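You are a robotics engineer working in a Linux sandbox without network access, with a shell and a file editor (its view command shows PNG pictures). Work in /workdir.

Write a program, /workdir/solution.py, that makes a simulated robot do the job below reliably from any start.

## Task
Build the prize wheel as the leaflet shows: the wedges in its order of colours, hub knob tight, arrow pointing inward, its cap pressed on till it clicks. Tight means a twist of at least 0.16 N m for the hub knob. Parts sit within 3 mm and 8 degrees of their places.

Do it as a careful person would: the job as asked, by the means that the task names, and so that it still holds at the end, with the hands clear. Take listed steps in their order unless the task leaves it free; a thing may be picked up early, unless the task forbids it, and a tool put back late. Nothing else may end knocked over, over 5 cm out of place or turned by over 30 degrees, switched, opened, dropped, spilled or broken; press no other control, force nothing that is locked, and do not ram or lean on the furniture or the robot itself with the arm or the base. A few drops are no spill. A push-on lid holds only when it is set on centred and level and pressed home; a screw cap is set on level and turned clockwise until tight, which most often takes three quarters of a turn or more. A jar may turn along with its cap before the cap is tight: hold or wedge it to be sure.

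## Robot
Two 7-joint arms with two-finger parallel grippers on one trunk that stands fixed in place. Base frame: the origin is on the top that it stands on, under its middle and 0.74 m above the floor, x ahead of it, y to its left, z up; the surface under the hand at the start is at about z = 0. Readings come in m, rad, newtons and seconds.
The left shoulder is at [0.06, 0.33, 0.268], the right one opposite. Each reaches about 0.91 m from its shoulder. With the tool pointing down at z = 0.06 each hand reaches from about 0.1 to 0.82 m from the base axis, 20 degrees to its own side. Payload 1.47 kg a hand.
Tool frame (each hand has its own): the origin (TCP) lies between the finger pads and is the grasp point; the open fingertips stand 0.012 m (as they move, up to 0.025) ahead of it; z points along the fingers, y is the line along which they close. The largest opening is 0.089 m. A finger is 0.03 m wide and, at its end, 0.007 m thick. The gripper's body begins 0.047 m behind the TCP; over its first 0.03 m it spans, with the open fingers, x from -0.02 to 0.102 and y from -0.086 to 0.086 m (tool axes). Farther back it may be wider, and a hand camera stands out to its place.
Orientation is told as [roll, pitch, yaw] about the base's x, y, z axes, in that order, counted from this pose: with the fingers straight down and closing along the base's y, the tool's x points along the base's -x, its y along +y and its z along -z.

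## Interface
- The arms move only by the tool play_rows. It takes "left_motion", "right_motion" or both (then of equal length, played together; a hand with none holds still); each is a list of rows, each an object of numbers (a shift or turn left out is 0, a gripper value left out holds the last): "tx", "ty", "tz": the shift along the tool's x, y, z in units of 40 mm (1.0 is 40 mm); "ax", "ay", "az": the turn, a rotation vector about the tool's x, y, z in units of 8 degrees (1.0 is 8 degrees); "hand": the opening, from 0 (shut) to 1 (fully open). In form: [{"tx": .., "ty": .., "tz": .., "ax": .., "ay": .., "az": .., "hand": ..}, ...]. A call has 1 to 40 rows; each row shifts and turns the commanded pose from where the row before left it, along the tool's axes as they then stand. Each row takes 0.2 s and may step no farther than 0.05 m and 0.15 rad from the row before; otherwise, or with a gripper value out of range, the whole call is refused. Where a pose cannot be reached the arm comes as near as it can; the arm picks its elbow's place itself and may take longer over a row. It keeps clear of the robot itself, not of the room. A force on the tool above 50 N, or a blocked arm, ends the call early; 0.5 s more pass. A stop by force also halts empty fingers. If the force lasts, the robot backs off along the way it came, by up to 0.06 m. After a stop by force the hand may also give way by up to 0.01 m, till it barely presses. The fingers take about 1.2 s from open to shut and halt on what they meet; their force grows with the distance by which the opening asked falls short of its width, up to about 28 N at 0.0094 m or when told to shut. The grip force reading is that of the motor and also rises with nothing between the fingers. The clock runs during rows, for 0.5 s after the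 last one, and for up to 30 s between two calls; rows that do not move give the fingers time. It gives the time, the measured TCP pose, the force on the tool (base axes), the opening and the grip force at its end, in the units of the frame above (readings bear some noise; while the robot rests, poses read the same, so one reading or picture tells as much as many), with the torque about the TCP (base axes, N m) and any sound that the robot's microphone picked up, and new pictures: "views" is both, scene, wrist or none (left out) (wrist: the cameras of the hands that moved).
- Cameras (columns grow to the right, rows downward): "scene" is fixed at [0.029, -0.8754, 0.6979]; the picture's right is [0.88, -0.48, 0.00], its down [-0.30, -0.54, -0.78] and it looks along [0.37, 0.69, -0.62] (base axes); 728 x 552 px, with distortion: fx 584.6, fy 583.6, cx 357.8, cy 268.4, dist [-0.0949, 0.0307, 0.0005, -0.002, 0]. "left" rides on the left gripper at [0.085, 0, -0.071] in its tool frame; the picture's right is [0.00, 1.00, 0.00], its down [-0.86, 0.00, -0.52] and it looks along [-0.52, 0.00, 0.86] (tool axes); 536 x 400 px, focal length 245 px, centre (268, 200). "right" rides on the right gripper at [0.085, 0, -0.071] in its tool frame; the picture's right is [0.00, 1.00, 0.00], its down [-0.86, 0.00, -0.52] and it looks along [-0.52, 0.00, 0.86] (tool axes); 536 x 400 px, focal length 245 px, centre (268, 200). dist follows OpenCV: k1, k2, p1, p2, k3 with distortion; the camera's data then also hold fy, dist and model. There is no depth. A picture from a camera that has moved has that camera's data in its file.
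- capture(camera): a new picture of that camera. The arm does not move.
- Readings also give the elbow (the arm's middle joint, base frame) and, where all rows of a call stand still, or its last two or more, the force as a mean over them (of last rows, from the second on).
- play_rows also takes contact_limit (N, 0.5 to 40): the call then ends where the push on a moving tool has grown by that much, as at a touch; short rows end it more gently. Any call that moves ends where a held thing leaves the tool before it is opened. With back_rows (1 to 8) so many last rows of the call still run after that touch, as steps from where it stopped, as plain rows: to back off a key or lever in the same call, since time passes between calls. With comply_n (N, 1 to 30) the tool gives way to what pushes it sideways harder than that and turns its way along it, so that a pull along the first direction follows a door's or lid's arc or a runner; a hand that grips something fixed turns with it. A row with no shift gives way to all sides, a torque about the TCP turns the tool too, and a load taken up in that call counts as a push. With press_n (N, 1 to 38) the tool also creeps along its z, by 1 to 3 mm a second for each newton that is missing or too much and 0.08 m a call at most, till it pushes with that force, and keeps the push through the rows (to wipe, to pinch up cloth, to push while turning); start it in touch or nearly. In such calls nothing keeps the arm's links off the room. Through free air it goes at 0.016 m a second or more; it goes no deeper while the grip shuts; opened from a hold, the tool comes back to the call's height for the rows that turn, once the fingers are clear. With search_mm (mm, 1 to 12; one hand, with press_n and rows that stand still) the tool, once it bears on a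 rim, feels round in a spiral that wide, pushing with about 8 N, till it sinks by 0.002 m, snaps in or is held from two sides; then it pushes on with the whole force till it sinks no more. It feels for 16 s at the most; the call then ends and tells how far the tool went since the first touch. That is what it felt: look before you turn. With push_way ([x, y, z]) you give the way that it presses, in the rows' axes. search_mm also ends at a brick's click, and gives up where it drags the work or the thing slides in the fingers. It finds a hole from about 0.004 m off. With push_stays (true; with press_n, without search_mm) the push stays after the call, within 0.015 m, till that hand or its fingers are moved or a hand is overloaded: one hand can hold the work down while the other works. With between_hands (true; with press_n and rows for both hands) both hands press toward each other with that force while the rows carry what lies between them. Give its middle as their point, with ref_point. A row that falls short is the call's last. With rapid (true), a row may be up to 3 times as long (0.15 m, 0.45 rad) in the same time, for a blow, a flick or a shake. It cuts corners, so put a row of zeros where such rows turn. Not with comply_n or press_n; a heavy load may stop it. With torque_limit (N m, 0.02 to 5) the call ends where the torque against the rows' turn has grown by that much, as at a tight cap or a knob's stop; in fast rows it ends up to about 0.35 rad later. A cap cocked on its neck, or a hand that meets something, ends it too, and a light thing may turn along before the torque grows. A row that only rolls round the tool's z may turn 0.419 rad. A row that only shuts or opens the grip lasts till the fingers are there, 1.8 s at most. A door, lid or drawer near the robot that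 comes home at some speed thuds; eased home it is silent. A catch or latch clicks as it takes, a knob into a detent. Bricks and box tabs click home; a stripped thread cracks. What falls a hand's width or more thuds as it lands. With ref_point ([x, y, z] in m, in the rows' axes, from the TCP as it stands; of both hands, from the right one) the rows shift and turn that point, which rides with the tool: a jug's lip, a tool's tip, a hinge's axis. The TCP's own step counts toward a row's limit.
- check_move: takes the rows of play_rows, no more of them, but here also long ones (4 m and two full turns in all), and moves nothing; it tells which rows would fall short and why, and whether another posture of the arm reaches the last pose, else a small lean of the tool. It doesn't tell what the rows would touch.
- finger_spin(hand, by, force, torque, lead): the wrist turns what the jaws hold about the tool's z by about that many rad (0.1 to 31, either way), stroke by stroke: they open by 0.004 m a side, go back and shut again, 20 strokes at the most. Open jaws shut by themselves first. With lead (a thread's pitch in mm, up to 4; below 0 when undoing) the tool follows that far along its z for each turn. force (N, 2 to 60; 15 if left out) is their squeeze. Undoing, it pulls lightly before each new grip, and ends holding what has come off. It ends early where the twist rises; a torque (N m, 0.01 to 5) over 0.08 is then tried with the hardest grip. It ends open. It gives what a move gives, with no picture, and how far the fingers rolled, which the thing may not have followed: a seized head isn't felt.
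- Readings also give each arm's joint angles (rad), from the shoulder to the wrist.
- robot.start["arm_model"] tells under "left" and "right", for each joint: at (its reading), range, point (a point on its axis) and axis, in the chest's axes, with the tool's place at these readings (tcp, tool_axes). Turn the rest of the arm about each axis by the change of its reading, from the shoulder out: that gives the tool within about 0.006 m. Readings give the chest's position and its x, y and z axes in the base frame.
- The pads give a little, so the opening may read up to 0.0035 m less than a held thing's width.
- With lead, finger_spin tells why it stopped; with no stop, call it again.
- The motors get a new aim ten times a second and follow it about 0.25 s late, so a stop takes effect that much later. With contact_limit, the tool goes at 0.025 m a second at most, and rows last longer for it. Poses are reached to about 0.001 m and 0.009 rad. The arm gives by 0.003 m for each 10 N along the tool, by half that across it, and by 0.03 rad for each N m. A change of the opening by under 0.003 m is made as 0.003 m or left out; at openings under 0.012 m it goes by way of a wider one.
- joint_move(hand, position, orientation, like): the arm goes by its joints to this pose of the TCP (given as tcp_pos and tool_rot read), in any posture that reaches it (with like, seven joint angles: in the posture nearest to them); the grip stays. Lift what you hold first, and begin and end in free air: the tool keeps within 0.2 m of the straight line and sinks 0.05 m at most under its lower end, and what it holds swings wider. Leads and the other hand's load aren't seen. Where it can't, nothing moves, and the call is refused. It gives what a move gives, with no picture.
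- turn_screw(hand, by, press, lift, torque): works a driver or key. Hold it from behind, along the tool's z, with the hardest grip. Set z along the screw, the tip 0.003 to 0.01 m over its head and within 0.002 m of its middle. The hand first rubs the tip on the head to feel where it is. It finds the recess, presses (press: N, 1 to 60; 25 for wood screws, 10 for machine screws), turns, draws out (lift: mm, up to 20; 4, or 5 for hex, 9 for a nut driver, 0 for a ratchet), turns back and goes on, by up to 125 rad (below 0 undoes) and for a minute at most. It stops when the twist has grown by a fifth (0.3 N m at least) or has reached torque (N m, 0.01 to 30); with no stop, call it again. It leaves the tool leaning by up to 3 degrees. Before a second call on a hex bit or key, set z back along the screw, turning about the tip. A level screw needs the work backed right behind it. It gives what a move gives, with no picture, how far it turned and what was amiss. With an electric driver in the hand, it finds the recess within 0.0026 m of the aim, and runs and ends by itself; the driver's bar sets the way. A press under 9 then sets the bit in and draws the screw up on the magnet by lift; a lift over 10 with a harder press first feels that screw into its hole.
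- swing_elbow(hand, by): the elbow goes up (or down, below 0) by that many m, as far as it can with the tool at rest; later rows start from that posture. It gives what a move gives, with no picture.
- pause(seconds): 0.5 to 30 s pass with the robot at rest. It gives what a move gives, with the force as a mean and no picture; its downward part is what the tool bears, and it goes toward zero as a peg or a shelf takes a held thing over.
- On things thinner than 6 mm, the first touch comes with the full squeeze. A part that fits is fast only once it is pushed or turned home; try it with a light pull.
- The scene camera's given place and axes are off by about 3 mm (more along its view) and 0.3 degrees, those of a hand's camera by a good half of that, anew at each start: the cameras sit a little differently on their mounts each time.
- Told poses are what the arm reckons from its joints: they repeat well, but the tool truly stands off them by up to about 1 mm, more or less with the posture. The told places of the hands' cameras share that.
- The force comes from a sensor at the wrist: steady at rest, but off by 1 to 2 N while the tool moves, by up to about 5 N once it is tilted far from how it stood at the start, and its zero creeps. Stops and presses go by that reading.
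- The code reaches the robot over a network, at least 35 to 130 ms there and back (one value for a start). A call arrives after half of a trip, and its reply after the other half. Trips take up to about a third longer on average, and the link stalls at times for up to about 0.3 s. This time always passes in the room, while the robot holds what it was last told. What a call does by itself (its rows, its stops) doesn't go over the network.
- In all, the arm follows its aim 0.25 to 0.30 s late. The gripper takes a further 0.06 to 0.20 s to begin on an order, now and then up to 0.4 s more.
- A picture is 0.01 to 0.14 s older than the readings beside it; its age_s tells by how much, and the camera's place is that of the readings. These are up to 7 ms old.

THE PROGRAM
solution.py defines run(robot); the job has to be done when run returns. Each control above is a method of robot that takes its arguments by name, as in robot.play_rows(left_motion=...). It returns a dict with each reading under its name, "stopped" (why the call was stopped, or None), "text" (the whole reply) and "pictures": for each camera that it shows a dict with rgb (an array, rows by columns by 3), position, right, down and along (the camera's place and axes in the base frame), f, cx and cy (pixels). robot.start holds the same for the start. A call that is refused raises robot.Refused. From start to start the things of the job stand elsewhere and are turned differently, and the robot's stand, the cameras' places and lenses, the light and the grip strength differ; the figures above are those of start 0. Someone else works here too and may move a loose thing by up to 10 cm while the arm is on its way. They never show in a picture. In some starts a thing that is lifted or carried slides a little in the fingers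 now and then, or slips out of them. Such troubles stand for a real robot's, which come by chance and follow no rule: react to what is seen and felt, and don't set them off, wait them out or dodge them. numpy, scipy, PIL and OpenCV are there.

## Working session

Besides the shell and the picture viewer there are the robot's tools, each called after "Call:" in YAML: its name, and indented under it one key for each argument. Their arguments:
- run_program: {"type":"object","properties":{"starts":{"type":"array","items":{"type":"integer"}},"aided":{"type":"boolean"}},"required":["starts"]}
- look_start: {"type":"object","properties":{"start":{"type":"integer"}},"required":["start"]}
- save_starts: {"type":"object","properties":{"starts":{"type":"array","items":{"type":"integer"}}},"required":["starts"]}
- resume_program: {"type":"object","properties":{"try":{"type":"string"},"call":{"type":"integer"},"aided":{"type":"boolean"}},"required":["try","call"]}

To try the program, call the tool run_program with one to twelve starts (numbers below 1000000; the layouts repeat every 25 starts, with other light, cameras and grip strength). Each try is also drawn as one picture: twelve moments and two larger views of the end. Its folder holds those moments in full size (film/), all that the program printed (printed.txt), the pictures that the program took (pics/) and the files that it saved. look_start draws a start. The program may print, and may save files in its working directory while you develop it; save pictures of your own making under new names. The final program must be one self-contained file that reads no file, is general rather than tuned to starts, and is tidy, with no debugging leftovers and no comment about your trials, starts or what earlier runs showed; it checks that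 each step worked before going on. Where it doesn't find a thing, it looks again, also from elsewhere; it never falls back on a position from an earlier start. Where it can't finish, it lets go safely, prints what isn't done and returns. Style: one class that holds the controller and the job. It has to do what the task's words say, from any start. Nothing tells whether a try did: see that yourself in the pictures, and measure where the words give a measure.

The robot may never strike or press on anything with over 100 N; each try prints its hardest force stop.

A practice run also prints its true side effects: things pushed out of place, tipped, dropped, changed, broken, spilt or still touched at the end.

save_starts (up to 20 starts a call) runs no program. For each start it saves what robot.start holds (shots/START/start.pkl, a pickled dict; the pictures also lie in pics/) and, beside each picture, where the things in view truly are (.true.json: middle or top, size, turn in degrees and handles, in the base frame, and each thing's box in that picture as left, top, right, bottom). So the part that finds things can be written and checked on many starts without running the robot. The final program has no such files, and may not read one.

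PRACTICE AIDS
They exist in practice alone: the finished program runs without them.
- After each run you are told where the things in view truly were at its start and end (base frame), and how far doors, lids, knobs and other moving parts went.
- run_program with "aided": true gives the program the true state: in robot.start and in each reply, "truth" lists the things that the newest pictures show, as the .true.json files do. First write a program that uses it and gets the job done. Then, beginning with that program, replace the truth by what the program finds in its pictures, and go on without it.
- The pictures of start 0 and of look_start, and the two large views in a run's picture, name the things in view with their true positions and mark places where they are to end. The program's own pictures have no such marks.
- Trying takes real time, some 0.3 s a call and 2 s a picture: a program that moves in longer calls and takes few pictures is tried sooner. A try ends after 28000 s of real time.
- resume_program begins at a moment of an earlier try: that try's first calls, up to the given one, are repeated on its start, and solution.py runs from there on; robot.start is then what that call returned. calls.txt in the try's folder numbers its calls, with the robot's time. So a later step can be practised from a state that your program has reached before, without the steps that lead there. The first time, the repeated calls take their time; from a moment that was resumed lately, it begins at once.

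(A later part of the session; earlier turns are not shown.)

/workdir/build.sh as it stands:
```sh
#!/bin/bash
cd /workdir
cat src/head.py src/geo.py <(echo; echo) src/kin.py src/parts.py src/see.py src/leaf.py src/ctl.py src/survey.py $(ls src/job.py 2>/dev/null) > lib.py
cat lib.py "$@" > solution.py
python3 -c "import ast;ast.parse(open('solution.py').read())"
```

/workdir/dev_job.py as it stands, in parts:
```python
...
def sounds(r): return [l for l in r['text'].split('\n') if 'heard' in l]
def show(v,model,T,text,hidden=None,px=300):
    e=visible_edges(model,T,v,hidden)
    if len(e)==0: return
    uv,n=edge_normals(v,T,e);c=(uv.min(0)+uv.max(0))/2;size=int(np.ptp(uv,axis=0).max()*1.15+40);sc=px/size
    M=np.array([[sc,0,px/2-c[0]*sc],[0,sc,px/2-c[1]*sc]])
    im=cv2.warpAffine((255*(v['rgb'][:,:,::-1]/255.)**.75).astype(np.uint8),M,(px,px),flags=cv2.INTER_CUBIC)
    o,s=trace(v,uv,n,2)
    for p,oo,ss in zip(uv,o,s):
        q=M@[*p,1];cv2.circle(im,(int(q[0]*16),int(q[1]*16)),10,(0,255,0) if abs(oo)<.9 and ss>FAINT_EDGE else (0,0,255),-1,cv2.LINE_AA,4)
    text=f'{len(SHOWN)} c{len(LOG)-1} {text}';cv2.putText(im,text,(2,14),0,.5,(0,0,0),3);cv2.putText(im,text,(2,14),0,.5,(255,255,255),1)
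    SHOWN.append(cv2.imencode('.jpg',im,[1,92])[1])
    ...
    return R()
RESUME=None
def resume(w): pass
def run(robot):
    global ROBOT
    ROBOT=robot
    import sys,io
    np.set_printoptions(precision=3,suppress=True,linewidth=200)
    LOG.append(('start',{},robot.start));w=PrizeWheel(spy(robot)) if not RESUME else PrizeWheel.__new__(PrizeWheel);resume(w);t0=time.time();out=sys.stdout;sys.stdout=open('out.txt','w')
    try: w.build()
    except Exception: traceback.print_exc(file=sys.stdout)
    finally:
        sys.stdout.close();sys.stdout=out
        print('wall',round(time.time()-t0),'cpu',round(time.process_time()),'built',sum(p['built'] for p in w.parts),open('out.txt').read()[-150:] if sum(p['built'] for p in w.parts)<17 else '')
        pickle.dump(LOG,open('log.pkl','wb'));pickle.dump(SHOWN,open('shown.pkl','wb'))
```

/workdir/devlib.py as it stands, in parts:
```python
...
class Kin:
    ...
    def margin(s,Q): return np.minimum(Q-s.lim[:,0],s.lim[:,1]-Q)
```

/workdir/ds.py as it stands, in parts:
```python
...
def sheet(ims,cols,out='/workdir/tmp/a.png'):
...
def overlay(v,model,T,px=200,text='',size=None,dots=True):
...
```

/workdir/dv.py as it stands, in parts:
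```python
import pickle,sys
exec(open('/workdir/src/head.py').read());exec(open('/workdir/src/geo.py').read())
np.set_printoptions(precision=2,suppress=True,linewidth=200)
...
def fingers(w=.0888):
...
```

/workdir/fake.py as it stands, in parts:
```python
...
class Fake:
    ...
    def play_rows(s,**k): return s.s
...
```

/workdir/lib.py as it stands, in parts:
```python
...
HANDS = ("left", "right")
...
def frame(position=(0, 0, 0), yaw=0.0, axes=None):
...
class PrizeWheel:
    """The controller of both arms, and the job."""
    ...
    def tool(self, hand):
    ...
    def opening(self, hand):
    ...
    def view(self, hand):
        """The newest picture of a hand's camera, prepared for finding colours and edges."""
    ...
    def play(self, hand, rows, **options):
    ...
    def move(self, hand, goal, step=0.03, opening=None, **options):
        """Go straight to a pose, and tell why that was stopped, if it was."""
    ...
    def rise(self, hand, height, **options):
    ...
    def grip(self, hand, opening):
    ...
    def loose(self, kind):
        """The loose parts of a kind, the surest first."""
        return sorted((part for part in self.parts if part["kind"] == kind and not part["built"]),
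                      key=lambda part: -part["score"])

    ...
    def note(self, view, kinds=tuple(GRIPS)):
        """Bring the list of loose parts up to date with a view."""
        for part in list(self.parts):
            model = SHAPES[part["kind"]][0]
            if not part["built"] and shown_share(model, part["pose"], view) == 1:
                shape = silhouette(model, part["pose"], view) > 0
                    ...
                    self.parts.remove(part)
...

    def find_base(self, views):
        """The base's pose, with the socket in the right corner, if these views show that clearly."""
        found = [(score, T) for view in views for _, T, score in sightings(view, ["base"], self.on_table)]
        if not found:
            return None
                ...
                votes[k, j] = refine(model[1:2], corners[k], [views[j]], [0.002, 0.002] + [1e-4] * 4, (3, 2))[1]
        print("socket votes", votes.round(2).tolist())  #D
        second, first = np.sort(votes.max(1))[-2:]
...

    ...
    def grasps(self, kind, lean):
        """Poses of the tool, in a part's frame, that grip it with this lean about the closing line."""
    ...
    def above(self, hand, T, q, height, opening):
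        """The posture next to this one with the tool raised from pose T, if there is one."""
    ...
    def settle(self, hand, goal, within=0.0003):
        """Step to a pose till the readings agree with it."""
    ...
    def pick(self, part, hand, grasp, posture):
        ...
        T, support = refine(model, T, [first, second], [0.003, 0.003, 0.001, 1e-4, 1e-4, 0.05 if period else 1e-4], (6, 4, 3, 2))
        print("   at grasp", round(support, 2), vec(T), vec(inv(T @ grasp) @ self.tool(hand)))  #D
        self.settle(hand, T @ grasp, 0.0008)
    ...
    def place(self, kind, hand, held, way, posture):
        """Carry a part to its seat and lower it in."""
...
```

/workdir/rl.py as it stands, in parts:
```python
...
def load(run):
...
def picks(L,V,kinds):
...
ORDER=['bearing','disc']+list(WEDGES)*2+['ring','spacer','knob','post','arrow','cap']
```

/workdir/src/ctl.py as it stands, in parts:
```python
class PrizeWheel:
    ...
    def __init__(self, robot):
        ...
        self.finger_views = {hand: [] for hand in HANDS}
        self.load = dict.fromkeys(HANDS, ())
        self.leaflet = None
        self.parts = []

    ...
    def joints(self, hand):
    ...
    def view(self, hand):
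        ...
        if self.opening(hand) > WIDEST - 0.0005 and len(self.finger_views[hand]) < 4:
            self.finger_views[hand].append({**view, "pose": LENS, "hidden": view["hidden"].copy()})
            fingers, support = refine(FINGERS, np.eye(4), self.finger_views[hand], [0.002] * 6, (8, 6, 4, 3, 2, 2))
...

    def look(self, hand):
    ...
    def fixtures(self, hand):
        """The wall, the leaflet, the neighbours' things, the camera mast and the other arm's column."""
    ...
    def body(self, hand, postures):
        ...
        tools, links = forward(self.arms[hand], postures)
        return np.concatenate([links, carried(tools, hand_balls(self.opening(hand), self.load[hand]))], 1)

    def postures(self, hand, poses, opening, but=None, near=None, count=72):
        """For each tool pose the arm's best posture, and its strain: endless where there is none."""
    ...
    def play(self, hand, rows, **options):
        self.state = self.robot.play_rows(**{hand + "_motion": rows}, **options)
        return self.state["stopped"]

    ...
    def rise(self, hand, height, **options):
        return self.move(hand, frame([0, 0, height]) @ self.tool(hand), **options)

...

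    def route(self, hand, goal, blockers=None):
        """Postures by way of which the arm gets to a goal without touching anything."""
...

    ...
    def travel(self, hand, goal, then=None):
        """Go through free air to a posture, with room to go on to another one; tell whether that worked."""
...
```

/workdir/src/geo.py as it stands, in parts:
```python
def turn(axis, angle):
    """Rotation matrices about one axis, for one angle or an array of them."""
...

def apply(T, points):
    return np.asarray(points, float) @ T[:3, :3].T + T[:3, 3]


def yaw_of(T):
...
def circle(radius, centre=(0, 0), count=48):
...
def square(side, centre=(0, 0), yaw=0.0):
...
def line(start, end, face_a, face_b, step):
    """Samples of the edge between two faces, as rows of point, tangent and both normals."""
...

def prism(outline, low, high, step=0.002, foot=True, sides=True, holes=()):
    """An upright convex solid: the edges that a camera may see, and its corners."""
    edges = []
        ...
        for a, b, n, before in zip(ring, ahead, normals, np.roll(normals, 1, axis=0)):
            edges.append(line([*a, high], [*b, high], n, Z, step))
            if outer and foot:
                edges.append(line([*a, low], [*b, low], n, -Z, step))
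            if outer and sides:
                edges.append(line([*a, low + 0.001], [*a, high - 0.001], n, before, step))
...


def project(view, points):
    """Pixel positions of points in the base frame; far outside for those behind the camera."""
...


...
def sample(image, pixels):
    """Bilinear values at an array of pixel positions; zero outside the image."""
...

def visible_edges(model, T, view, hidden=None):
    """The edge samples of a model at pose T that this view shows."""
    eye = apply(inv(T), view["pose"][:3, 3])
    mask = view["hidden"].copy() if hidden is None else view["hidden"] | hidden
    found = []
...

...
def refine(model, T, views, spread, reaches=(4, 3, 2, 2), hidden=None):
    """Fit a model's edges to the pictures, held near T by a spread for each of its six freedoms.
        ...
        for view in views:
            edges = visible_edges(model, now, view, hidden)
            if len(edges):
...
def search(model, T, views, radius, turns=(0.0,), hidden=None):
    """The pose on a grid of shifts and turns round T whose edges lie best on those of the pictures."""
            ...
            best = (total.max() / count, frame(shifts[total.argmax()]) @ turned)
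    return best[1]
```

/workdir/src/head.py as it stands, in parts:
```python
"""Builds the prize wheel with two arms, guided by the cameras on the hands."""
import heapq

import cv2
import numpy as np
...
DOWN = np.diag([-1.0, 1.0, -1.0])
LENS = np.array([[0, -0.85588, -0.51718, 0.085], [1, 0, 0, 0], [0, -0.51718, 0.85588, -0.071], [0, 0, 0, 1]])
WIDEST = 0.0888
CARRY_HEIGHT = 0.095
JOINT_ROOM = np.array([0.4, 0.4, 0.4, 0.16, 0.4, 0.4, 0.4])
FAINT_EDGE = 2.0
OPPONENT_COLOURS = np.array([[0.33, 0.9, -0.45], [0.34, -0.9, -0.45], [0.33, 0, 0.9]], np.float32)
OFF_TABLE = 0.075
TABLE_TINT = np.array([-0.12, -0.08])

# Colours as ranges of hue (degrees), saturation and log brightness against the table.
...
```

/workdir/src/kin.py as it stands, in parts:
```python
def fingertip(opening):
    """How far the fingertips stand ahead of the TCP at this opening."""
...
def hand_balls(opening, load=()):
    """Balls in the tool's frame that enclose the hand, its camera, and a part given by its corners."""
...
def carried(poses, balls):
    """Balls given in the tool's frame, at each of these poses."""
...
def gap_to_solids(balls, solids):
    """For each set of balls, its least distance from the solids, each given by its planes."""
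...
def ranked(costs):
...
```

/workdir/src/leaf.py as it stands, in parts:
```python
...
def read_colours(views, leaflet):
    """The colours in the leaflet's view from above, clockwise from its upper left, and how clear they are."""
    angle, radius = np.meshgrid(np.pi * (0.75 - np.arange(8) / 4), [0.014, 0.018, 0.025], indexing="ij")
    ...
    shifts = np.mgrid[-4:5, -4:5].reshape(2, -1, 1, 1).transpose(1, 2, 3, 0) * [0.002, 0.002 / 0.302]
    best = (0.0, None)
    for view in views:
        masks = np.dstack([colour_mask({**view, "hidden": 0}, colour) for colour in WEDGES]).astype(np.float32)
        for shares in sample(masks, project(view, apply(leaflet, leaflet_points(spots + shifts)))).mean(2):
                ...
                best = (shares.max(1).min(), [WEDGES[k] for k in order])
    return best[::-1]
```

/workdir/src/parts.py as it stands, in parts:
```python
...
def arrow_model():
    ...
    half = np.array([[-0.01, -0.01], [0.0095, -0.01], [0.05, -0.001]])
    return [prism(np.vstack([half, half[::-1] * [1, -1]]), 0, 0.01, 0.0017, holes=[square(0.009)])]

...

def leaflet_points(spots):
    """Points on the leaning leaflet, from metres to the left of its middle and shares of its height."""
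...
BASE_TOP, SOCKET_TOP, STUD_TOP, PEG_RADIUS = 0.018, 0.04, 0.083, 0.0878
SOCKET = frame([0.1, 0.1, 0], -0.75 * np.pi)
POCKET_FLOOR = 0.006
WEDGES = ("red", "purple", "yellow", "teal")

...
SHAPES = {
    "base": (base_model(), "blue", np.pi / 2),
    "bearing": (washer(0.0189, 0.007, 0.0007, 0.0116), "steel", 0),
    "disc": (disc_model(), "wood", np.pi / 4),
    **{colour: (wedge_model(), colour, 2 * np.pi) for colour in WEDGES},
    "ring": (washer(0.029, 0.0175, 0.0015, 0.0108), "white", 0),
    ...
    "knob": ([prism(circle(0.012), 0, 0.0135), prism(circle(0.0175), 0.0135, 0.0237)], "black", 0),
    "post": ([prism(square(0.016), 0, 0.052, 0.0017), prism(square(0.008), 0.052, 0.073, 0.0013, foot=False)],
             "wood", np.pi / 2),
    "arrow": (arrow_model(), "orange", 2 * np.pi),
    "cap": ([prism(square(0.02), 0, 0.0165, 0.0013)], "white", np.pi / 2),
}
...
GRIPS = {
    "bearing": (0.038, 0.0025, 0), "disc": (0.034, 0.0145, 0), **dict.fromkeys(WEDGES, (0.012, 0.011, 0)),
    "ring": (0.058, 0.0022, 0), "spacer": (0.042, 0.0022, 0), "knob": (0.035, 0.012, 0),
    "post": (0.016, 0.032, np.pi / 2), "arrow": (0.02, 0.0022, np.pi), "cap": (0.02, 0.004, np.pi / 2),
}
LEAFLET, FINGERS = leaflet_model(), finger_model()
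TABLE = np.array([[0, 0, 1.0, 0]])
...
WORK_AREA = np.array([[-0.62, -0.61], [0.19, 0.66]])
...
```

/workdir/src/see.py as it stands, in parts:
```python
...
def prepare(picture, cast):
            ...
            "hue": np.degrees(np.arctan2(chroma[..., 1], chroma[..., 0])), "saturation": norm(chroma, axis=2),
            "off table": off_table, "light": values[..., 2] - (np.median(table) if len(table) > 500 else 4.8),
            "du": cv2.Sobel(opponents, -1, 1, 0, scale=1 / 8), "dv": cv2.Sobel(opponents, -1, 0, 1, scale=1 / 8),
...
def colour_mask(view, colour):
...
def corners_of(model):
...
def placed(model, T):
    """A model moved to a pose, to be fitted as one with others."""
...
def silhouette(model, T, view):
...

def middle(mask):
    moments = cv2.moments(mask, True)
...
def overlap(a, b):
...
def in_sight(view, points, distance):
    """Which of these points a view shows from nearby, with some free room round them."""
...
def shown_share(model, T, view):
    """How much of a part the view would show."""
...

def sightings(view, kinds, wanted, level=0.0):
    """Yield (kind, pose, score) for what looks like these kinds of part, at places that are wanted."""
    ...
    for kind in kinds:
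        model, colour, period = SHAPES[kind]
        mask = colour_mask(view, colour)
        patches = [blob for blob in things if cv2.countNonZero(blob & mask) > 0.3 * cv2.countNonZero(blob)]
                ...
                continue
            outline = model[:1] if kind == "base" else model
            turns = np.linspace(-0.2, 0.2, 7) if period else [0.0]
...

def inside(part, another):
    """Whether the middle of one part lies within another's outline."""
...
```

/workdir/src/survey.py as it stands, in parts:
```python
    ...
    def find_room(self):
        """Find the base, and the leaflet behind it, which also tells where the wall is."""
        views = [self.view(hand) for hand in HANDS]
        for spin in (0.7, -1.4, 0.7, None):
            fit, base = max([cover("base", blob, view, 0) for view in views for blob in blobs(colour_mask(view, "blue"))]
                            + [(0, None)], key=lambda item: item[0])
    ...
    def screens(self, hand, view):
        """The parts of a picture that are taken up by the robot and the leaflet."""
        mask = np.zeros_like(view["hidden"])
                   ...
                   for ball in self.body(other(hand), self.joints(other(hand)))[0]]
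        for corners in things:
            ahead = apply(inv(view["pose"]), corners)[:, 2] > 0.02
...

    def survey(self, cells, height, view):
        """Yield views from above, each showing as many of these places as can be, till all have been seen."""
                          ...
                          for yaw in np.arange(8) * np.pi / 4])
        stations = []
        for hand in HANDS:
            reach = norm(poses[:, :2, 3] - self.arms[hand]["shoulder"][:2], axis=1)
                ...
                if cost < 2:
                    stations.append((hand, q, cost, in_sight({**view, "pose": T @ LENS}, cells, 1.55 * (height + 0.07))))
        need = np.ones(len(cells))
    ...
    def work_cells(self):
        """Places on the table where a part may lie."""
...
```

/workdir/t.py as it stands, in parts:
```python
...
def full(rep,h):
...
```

View /workdir/tmp/a.png

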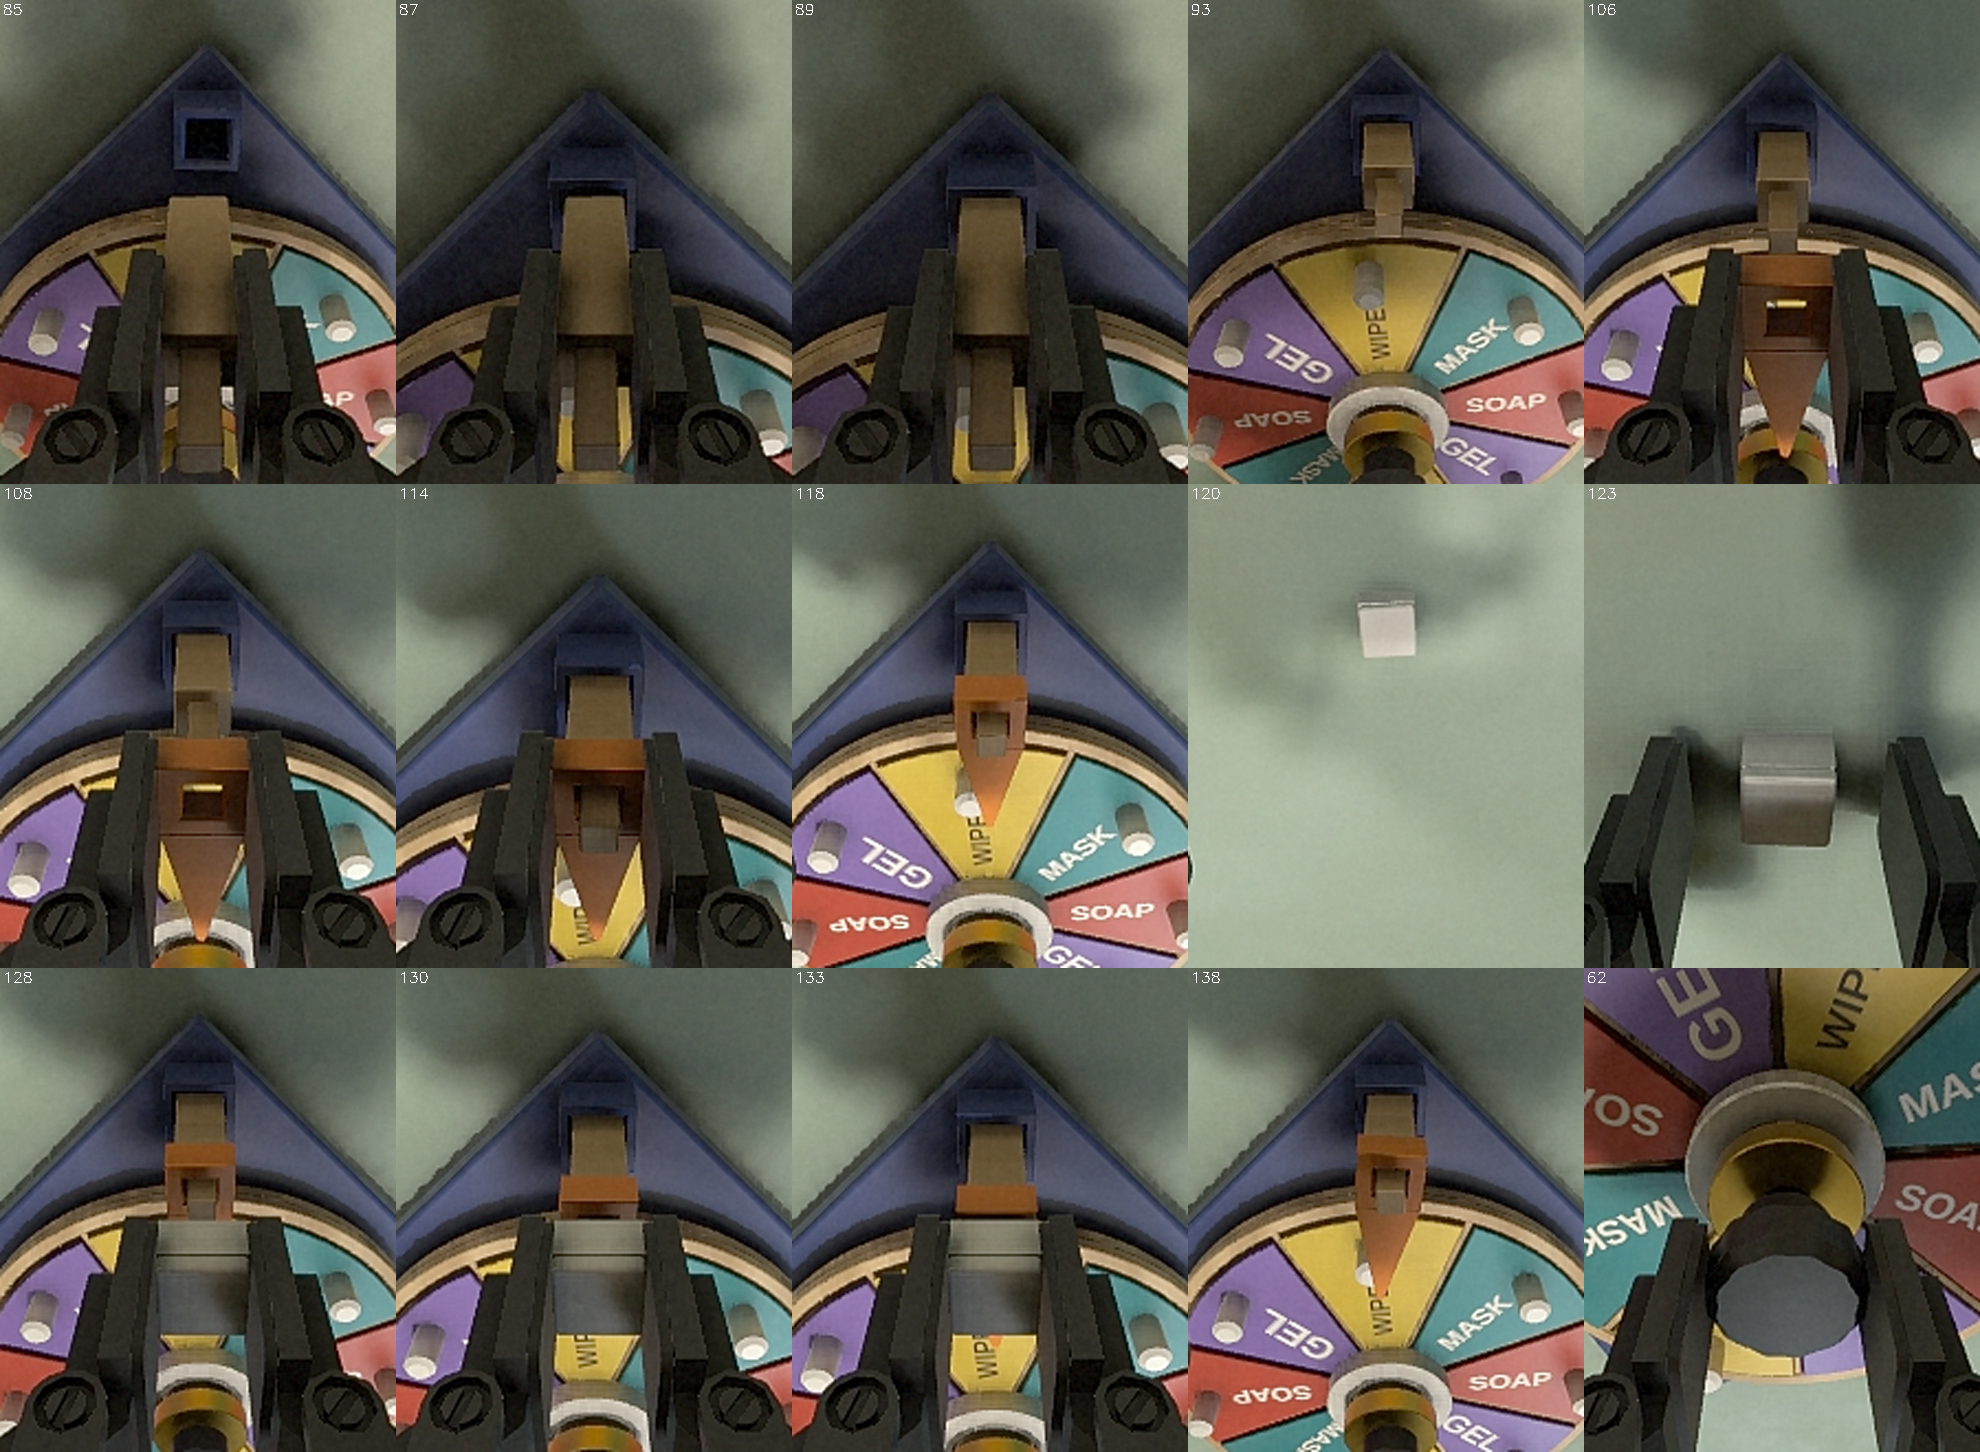

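```bash
cd /workdir && sed -n 130,136p runs/013_start3/calls.txt; wc -l runs/013_start3/calls.txt; tail -8 runs/013_start3/calls.txt; cat > dev_x1.py <<'EOF'

import pickle
def vec(T): return (np.r_[T[:3,3],Rotation.from_matrix(T[:3,:3]).as_rotvec()]*1e3).round(1)
def words(r): return [l for l in r['text'].split('\n') if not l.startswith(('t:','left_','right_','chest','right joints','left joints'))]
def run(robot):
    np.set_printoptions(precision=3,suppress=True,linewidth=200)
    w=PrizeWheel.__new__(PrizeWheel);w.robot=robot;w.state=robot.start;h='right'
    T0=w.tool(h)
    def say(t): print(t,w.state['t'],vec(inv(T0)@w.tool(h)),w.state[h+'_force'],w.opening(h),words(w.state))
    say('start')
    w.play(h,[{}]*3,press_n=10,search_mm=3,views='wrist');say('search')
    w.rise(h,-.012,step=.003,contact_limit=6,views='wrist');say('lower')
    if (w.tool(h)-T0)[2,3]>-.005: return
    T1=w.tool(h)
    w.grip(h,.03);w.rise(h,.03);w.grip(h,.004);w.move(h,frame([0,0,.02])@T1,step=.005,contact_limit=5,views='wrist');say('over')
    for i in range(3):
        s=w.rise(h,-.02,step=.003,contact_limit=float(np.clip(38-w.state[h+'_force'][2],3,40)),views='wrist');say('press')
        if s and 'force' in s: break
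    w.rise(h,.04);w.grip(h,.088);w.play(h,[{}],views='wrist')
EOF
./build.sh dev_x1.py
```

```text
130 192.1 s play_rows
131 192.9 s play_rows
132 194.6 s play_rows
133 196.2 s play_rows
134 198.6 s joint_move
135 199.9 s joint_move
136 200.7 s play_rows
376 runs/013_start3/calls.txt
369 704.0 s play_rows
370 704.8 s play_rows
371 706.6 s play_rows
372 708.9 s play_rows
373 710.6 s play_rows
374 711.8 s play_rows
375 713.8 s play_rows
376 714.6 s play_rows
```

Call:
resume_program:
  try: "013_start3"
  call: 371

```text
start 3: the program ran to its end; ended at 725 s after 2 calls; force stops 0; side effects: pw cap is still touched; picture: runs/014_start3/film.png
truly, at the start (base frame, m): wheel base middle [0.381, 0.086, 0.042], turned -89.0 degrees; thrust bearing middle [0.276, -0.453, 0.006], turned -124.0 degrees; wheel disc middle [0.444, -0.2, 0.015], turned -80.0 degrees; teal wedge middle [0.287, 0.276, 0.013], turned 17.0 degrees; yellow wedge middle [0.272, 0.475, 0.013], turned -88.0 degrees; purple wedge middle [0.621, 0.379, 0.013], turned -6.0 degrees; red wedge middle [0.412, 0.383, 0.013], turned 111.0 degrees; teal wedge middle [0.556, 0.533, 0.013], turned 96.0 degrees; yellow wedge middle [0.173, 0.092, 0.013], turned -115.0 degrees; purple wedge middle [0.149, 0.249, 0.013], turned -90.0 degrees; red wedge middle [0.393, 0.514, 0.013], turned -15.0 degrees; keeper ring middle [0.142, -0.133, 0.006], turned 84.0 degrees; brass spacer middle [0.264, -0.221, 0.005], turned -56.0 degrees; pointer post middle [0.428, 0.263, 0.037], turned -74.0 degrees; pointer arrow middle [0.457, -0.404, 0.005], turned -57.0 degrees; hub knob middle [0.61, -0.381, 0.014], turned -161.0 degrees
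truly, at the end (base frame, m): wheel base middle [0.381, 0.085, 0.042], turned -89.0 degrees; wheel disc middle [0.381, 0.085, 0.047], turned -39.0 degrees; teal wedge middle [0.375, 0.146, 0.051], turned 95.0 degrees; yellow wedge middle [0.428, 0.047, 0.051], turned -39.0 degrees; purple wedge middle [0.321, 0.079, 0.051], turned -174.0 degrees; red wedge middle [0.342, 0.037, 0.051], turned -129.0 degrees; teal wedge middle [0.387, 0.025, 0.051], turned -84.0 degrees; yellow wedge middle [0.335, 0.123, 0.051], turned 141.0 degrees; purple wedge middle [0.44, 0.091, 0.051], turned 6.0 degrees; red wedge middle [0.42, 0.133, 0.051], turned 51.0 degrees; keeper ring middle [0.382, 0.085, 0.052], turned -4.0 degrees; brass spacer middle [0.381, 0.085, 0.067], turned 14.0 degrees; pointer post middle [0.483, -0.013, 0.057], turned -134.0 degrees; pointer arrow middle [0.468, 0.001, 0.076], turned -44.0 degrees; hub knob middle [0.381, 0.085, 0.087], turned -109.0 degrees; pointer cap middle [0.487, -0.012, 0.101], turned -44.0 degrees
start 706.6 [-0.  0.  0. -0.  0. -0.] [0.4, 0.2, 0.8] 0.0199 ["stopped in row 6 (right hand): the force on the tool changed by as much as was asked; the commanded pose now lies on the row's line, as far along as the tool got"]
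search 723.9 [ 2.  -2.6  0.3  1.  -0.   6. ] [-0.6, -0.1, 7.8] 0.0199 ['the right tool went since the first touch: [0.0024, 0.0, 0.0]']
lower 725.1 [ 1.7 -2.2  0.1  6.  -2.  -2. ] [0.3, 0.4, 0.8] 0.0199 ["stopped in row 3 (right hand): the force on the tool changed by as much as was asked; the commanded pose now lies on the row's line, as far along as the tool got"]
```

```bash
cd /workdir && cat > t12.py <<'EOF'
from rl import *
S=pickle.load(open('tmp/picks.pkl','rb'))
w0,_,_=load('012_start3')
run=glob.glob('/workdir/runs/013*')[0];L=pickle.load(open(run+'/log.pkl','rb'));V={}
for i,(n,k,r) in enumerate(L):
    w0.state=r
    for h in (r.get('pictures') or {}):
        if h in HANDS: V[i]=w0.view(h)
for kind,T,c,g in picks(L,V,ORDER[10:]):
    if kind!='ring': S[kind].append((T,[V[i] for i in c]))
pickle.dump((S,V),open('tmp/picks2.pkl','wb'))
ims=[]
for k in ('cap','arrow','knob','post'):
    for T,vs in S[k]:
        ims+=[overlay(v,SHAPES[k][0],T,450,dots=True) for v in vs]
sheet(ims,4)
EOF
python3 t12.py
```

```text
(no output)
```

View /workdir/tmp/a.png

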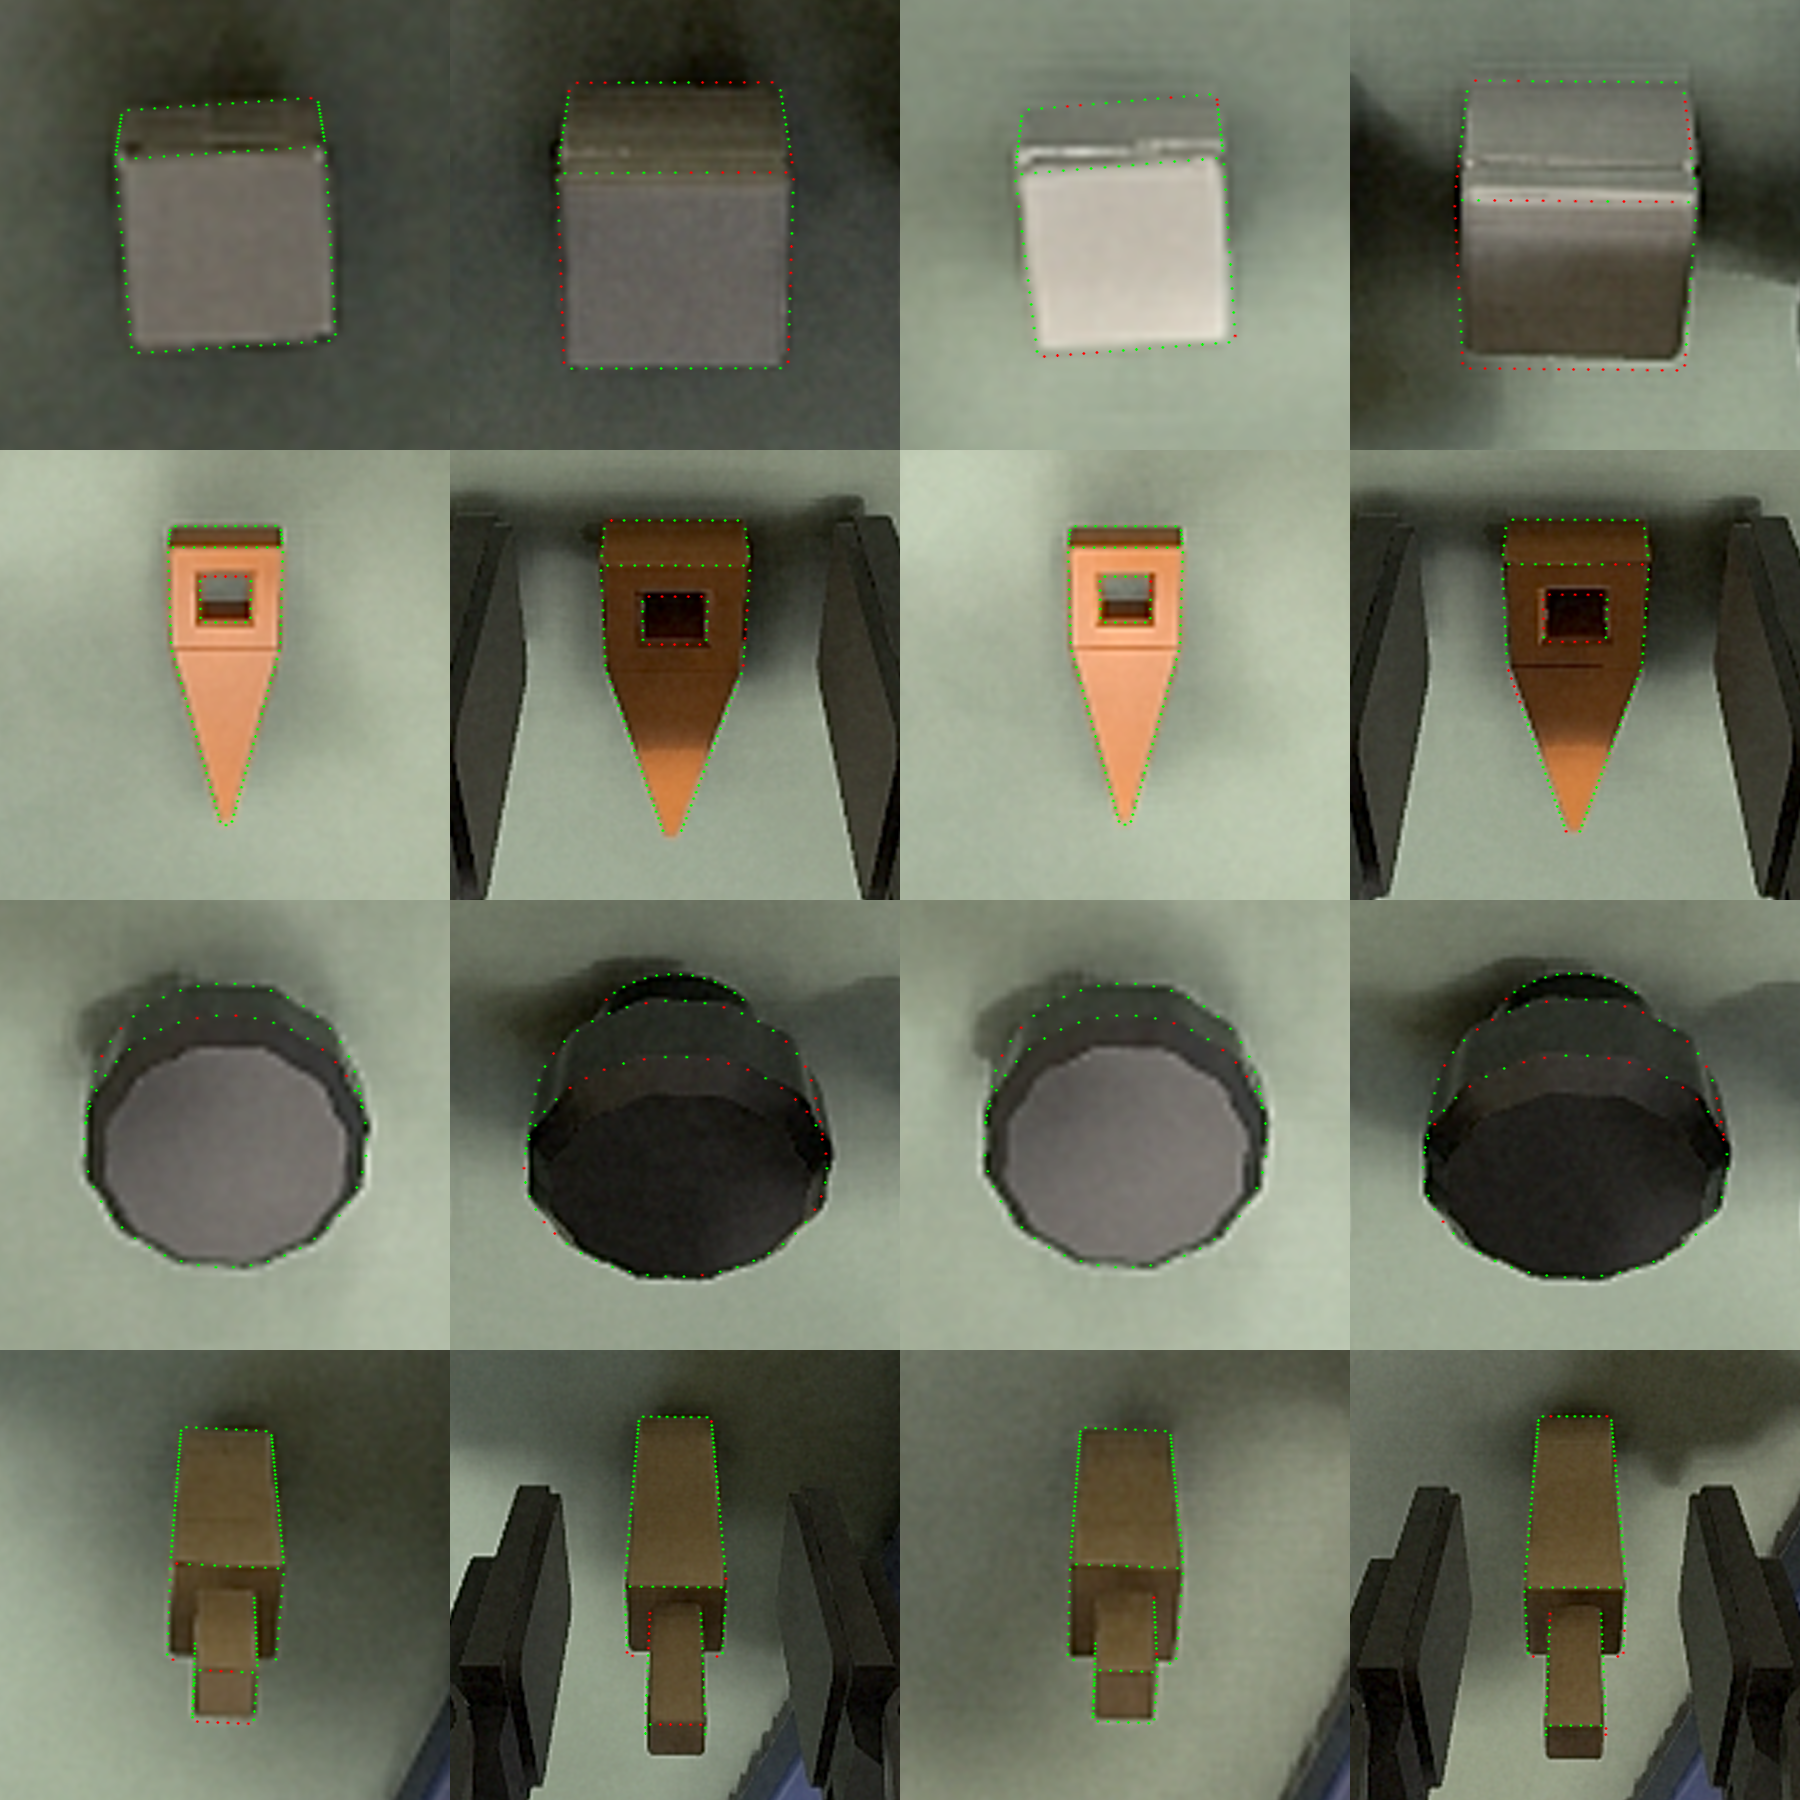

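```bash
cd /workdir && cp -r src src_v1 && python3 - <<'EOF'
s=open('src/geo.py').read()
s=s.replace('''def prism(outline, low, high, step=0.002, foot=True, sides=True, holes=()):
    """An upright convex solid: the edges that a camera may see, and its corners."""''','''def prism(outline, low, high, step=0.002, foot=True, crisp=True, holes=()):
    """An upright convex solid: the edges that a camera may see, and its corners.

    The top edges of one that is not crisp count only where they are part of its outline.
    """''')
s=s.replace("edges.append(line([*a, high], [*b, high], n, Z, step))","edges.append(line([*a, high], [*b, high], n, Z if crisp else 0.1 * Z, step))").replace("if outer and sides:","if outer:")
s=s.replace('''def project(view, points):''','''def encloses(corners, points, margin):
    """Which of these points lie within a prism, by at least a margin."""
    outline = corners[:len(corners) // 2]
    inward = np.cross(Z, np.roll(outline, -1, axis=0) - outline)
    depth = np.einsum("nmi,mi->nm", points[:, None] - outline, inward / norm(inward, axis=1)[:, None]).min(1)
    return (depth > margin) & (points[:, 2] > corners[0, 2] + margin) & (points[:, 2] < corners[-1, 2] - margin)


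def project(view, points):''')
s=s.replace('''def visible_edges(model, T, view, hidden=None):''','''def visible_edges(model, T, view):''').replace('''view["hidden"].copy() if hidden is None else view["hidden"] | hidden''','''view["hidden"].copy()''')
s=s.replace(", hidden=None)",")").replace("view, hidden)","view)")
s=s.replace('''def apply(T, points):''','''def raised(T, height):
    return frame([0, 0, height]) @ T


def apply(T, points):''')
open('src/geo.py','w').write(s)

s=open('src/parts.py').read()
s=s.replace("[prism(square(0.02), 0, 0.0165, 0.0013)]","[prism(square(0.02), 0.0004, 0.015, 0.0013, crisp=False)]")
s=s.replace("holes=[square(0.009)]","holes=[square(0.0096)]").replace("0, 0.052, 0.0017), prism(square(0.008), 0.052,","0, 0.0515, 0.0017), prism(square(0.008), 0.0515,")
s=s.replace('''LEAFLET, FINGERS =''','''
# For each kind of part: the part that it goes on, and the heights above the table of its seat,
# of the mouth where the fit gets close, and of what it has to clear on the way there.
SEATS = {
    "bearing": ("base", 0.02, 0.0715, STUD_TOP), "disc": ("base", 0.032, 0.0715, STUD_TOP),
    **dict.fromkeys(WEDGES, ("disc", 0.038, 0.0435, 0.046)), "ring": ("disc", 0.046, 0.062, STUD_TOP),
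    "spacer": ("disc", 0.062, 0.0715, STUD_TOP), "knob": ("disc", 0.0735, STUD_TOP, STUD_TOP),
    "post": ("base", 0.02, SOCKET_TOP, SOCKET_TOP), "arrow": ("post", 0.0715, 0.093, 0.093),
    "cap": ("post", 0.0815, 0.093, 0.093),
}

# For each kind that the fingertips may push home: the opening for that, and the height of the face pushed.
PUSHES = {"bearing": (0.02, 0.012), "disc": (0.02, 0.03), "ring": (0.042, 0.012), "spacer": (0.02, 0.01),
          "post": (0.0, 0.073), "arrow": (0.013, 0.01), "cap": (0.0, 0.016)}

# Shifts (along the fingers' width, along their closing line) that are tried when a part will not go in.
PROBES = np.array([(0, 0), (0, 0), (0.8, 0), (-0.8, 0), (0, 0.7), (0, -0.7), (1.6, 0), (-1.6, 0),
                   (0.9, 0.9), (-0.9, -0.9), (0.9, -0.9), (-0.9, 0.9), (2.4, 0), (-2.4, 0)]) / 1000
LEAFLET, FINGERS =''')
s=s.replace("POCKET_FLOOR = 0.006\n","")
open('src/parts.py','w').write(s)

s=open('src/see.py').read()
a=s.index("            outline = model[:1] if kind");b=s.index("def inside(")
s=s[:a]+'''            T, support = recognise(kind, T, view)
            if support:
                yield kind, T, support * overlap(silhouette(model, T, view), blob) ** 0.5


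'''+s[b:]
s=s.replace("        model, colour, period = SHAPES[kind]\n        mask","        model, colour, _ = SHAPES[kind]\n        mask")
s=s.replace('''def sightings(view''','''def recognise(kind, T, view):
    """The pose near T at which a view shows a part, and the support for it: nil without the part's colour."""
    model, colour, period = SHAPES[kind]
    outline = model[:1] if kind == "base" else model
    turns = np.linspace(-0.4, 0.4, 31) if kind == "disc" else np.linspace(-0.2, 0.2, 7) if period else [0.0]
    T = search(outline, T, [view], 0.007, turns)
    T, support = refine(outline, T, [view], [0.004, 0.004, 0.0004, FIXED, FIXED, 0.1 if period else FIXED], (3, 2, 2))
    shape = silhouette(model, T, view)
    tinted = cv2.countNonZero(shape & colour_mask(view, colour)) / max(cv2.countNonZero(shape), 1)
    shown = shown_share(outline, T, view) > (0.45 if kind in ("base", "disc") else 0.8)
    return T, support * (shown and tinted > 0.2)


def sightings(view''')
s=s.replace('''def middle(mask):''','''def without(view, mask):
    return {**view, "hidden": view["hidden"] | mask}


def middle(mask):''')
open('src/see.py','w').write(s)
s=open('src/head.py').read()
s=s.replace("FAINT_EDGE = 2.0\n","FAINT_EDGE = 2.0\nFIXED = 1e-4\nKNOB_TORQUE = 0.24\nHARDEST_PUSH = 40\n")
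open('src/head.py','w').write(s)

s=open('src/ctl.py').read()
s=s.replace("self.load = dict.fromkeys(HANDS, ())\n        self.leaflet = None\n        self.parts = []","self.held = dict.fromkeys(HANDS)\n        self.leaflet, self.colours, self.parts, self.sounds = None, None, [], \"\"")
s=s.replace('''        return np.concatenate([links, carried(tools, hand_balls(self.opening(hand), self.load[hand]))], 1)''','''        held = self.held[hand]
        load = apply(held["pose"], corners_of(SHAPES[held["kind"]][0])[::3]) if held else ()
        return np.concatenate([links, carried(tools, hand_balls(self.opening(hand), load))], 1)''')
s=s.replace('''        self.state = self.robot.play_rows(**{hand + "_motion": rows}, **options)
        return self.state["stopped"]''','''        """Play rows, and tell why they were stopped, if they were."""
        self.state = self.robot.play_rows(**{hand + "_motion": rows}, **options)
        self.sounds += "".join(self.state["text"].partition("heard:")[2].splitlines()[:1])
        return self.state["stopped"] or ""''')
s=s.replace("frame([0, 0, height]) @ self.tool(hand)","raised(self.tool(hand), height)")
s=s.replace('''    def route(self''','''    def settle(self, hand, goal, within=0.00035):
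        """Step toward a pose till the readings agree with it."""
        for _ in range(4):
            error = inv(self.tool(hand)) @ goal
            if (norm((goal - self.tool(hand))[:2, 3]) < within and norm(error[:3, 3]) < 0.001
                    and Rotation.from_matrix(error[:3, :3]).magnitude() < 0.008):
                return
            self.move(hand, goal, 0.01)

    def route(self''')
open('src/ctl.py','w').write(s)

s=open('src/survey.py').read()
s=s.replace('''taken up by the robot and the leaflet."""''','''taken up by the robot, the leaflet and what a hand holds."""''')
s=s.replace('''        for corners in things:''','''        things += [apply(self.tool(side) @ held["pose"], corners_of(SHAPES[held["kind"]][0]))
                   for side, held in self.held.items() if held]
        for corners in things:''')
s=s.replace("def survey(self, cells, height, view):","def survey(self, cells, height):").replace('''        stations = []
''','''        stations = []
''').replace('{**view, "pose": T @ LENS}','{**self.first_view, "pose": T @ LENS}')
s=s.replace('''        views = [self.view(hand) for hand in HANDS]
        for spin''','''        views = [self.view(hand) for hand in HANDS]
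        self.first_view = views[0]
        for spin''')
open('src/survey.py','w').write(s)
EOF
cat > src/job.py <<'EOF'

    def on_table(self, point):
        local = apply(inv(self.leaflet), point)[:2]
        return (local > WORK_AREA[0]).all() and (local < WORK_AREA[1]).all()

    def loose(self, kind):
        """The loose parts of a kind, the surest first."""
        return sorted((part for part in self.parts if part["kind"] == kind and not part["built"]),
                      key=lambda part: -part["score"])

    def work(self, *kinds):
        """The parts that are built in: all, or those of some kinds."""
        return [part for part in self.parts if part["built"] and part["kind"] in (kinds or SHAPES)]

    def add(self, kind, pose, score=1.0, built=False):
        self.parts.append({"kind": kind, "pose": pose, "score": score, "built": built})

    def forget(self, *parts):
        self.parts = [known for known in self.parts if not any(known is part for part in parts)]

    def note(self, view, kinds=tuple(GRIPS)):
        """Bring the list of loose parts up to date with a view."""
        for part in self.work():
            view = without(view, silhouette(SHAPES[part["kind"]][0], part["pose"], view))
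        for part in self.parts:
            model = SHAPES[part["kind"]][0]
            if not part["built"] and shown_share(model, part["pose"], view) == 1:
                shape = silhouette(model, part["pose"], view) > 0
                if np.mean((view["off table"][shape] > OFF_TABLE) | (view["light"][shape] < -0.8)) < 0.15:
                    self.forget(part)
        for kind, T, score in sightings(view, kinds, self.on_table):
            new = {"kind": kind, "pose": T}
            rivals = [part for part in self.parts if inside(new, part) or inside(part, new)]
            if score > 0.45 and all(not part["built"] and score > part["score"] for part in rivals):
                self.forget(*rivals)
                self.add(kind, T, score)

    def base_in(self, views):
        """The base's pose, with the socket in the right corner, if these views show that clearly."""
        found = [(score, T) for view in views for _, T, score in sightings(view, ["base"], self.on_table)]
        if not found:
            return None
        model, T = SHAPES["base"][0], max(found, key=lambda item: item[0])[1]
        T = refine(model[:1], T, views, [0.005, 0.005, 0.0005, FIXED, FIXED, 0.03])[0]
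        corners = [T @ frame(yaw=k * np.pi / 2) for k in range(4)]
        votes = np.zeros((4, len(views)))
        for k, j in np.ndindex(votes.shape):
            if in_sight(views[j], apply(corners[k], SOCKET[None, :3, 3]), 0.6)[0]:
                votes[k, j] = refine(model[1:2], corners[k], [views[j]], [0.002, 0.002] + [FIXED] * 4, (3, 2))[1]
        print("socket votes", votes.max(1).round(2).tolist())  #D
        second, first = np.sort(votes.max(1))[-2:]
        return corners[int(votes.max(1).argmax())] if first > max(0.55, second + 0.15) else None

    def find_base(self, near, views):
        """The base's pose, from these views or from further ones round a place."""
        cells = np.c_[np.vstack([circle(0.15, near[:2], 12), circle(0.07, near[:2], 4)]), np.full(16, SOCKET_TOP)]
        further = chain(self.survey(cells, 0.3), self.survey(cells, 0.2), self.survey(self.work_cells(), 0.3))
        while (base := self.base_in(views)) is None:
            views = views[-5:] + [next(further, None)]
            if views[-1] is None:
                raise RuntimeError("the base is not to be seen")
        return base

    def take_stock(self):
        """Look the table over till the leaflet is read and the parts are found."""
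        views = self.find_room()
        for hand, view in zip(HANDS, views):
            view["hidden"] |= self.screens(hand, view)
            self.note(view, tuple(SHAPES))
        further = self.survey(self.work_cells(), 0.3)
        while not all(sum(part["score"] > SURE for part in self.loose(kind)) > (kind in WEDGES) for kind in SHAPES):
            view = next(further, None)
            if view is None:
                break
            views.append(view)
            self.note(view, tuple(SHAPES))
        further = self.survey(apply(self.leaflet, leaflet_points([(-0.12, 0.15)] * 8)), 0.25)
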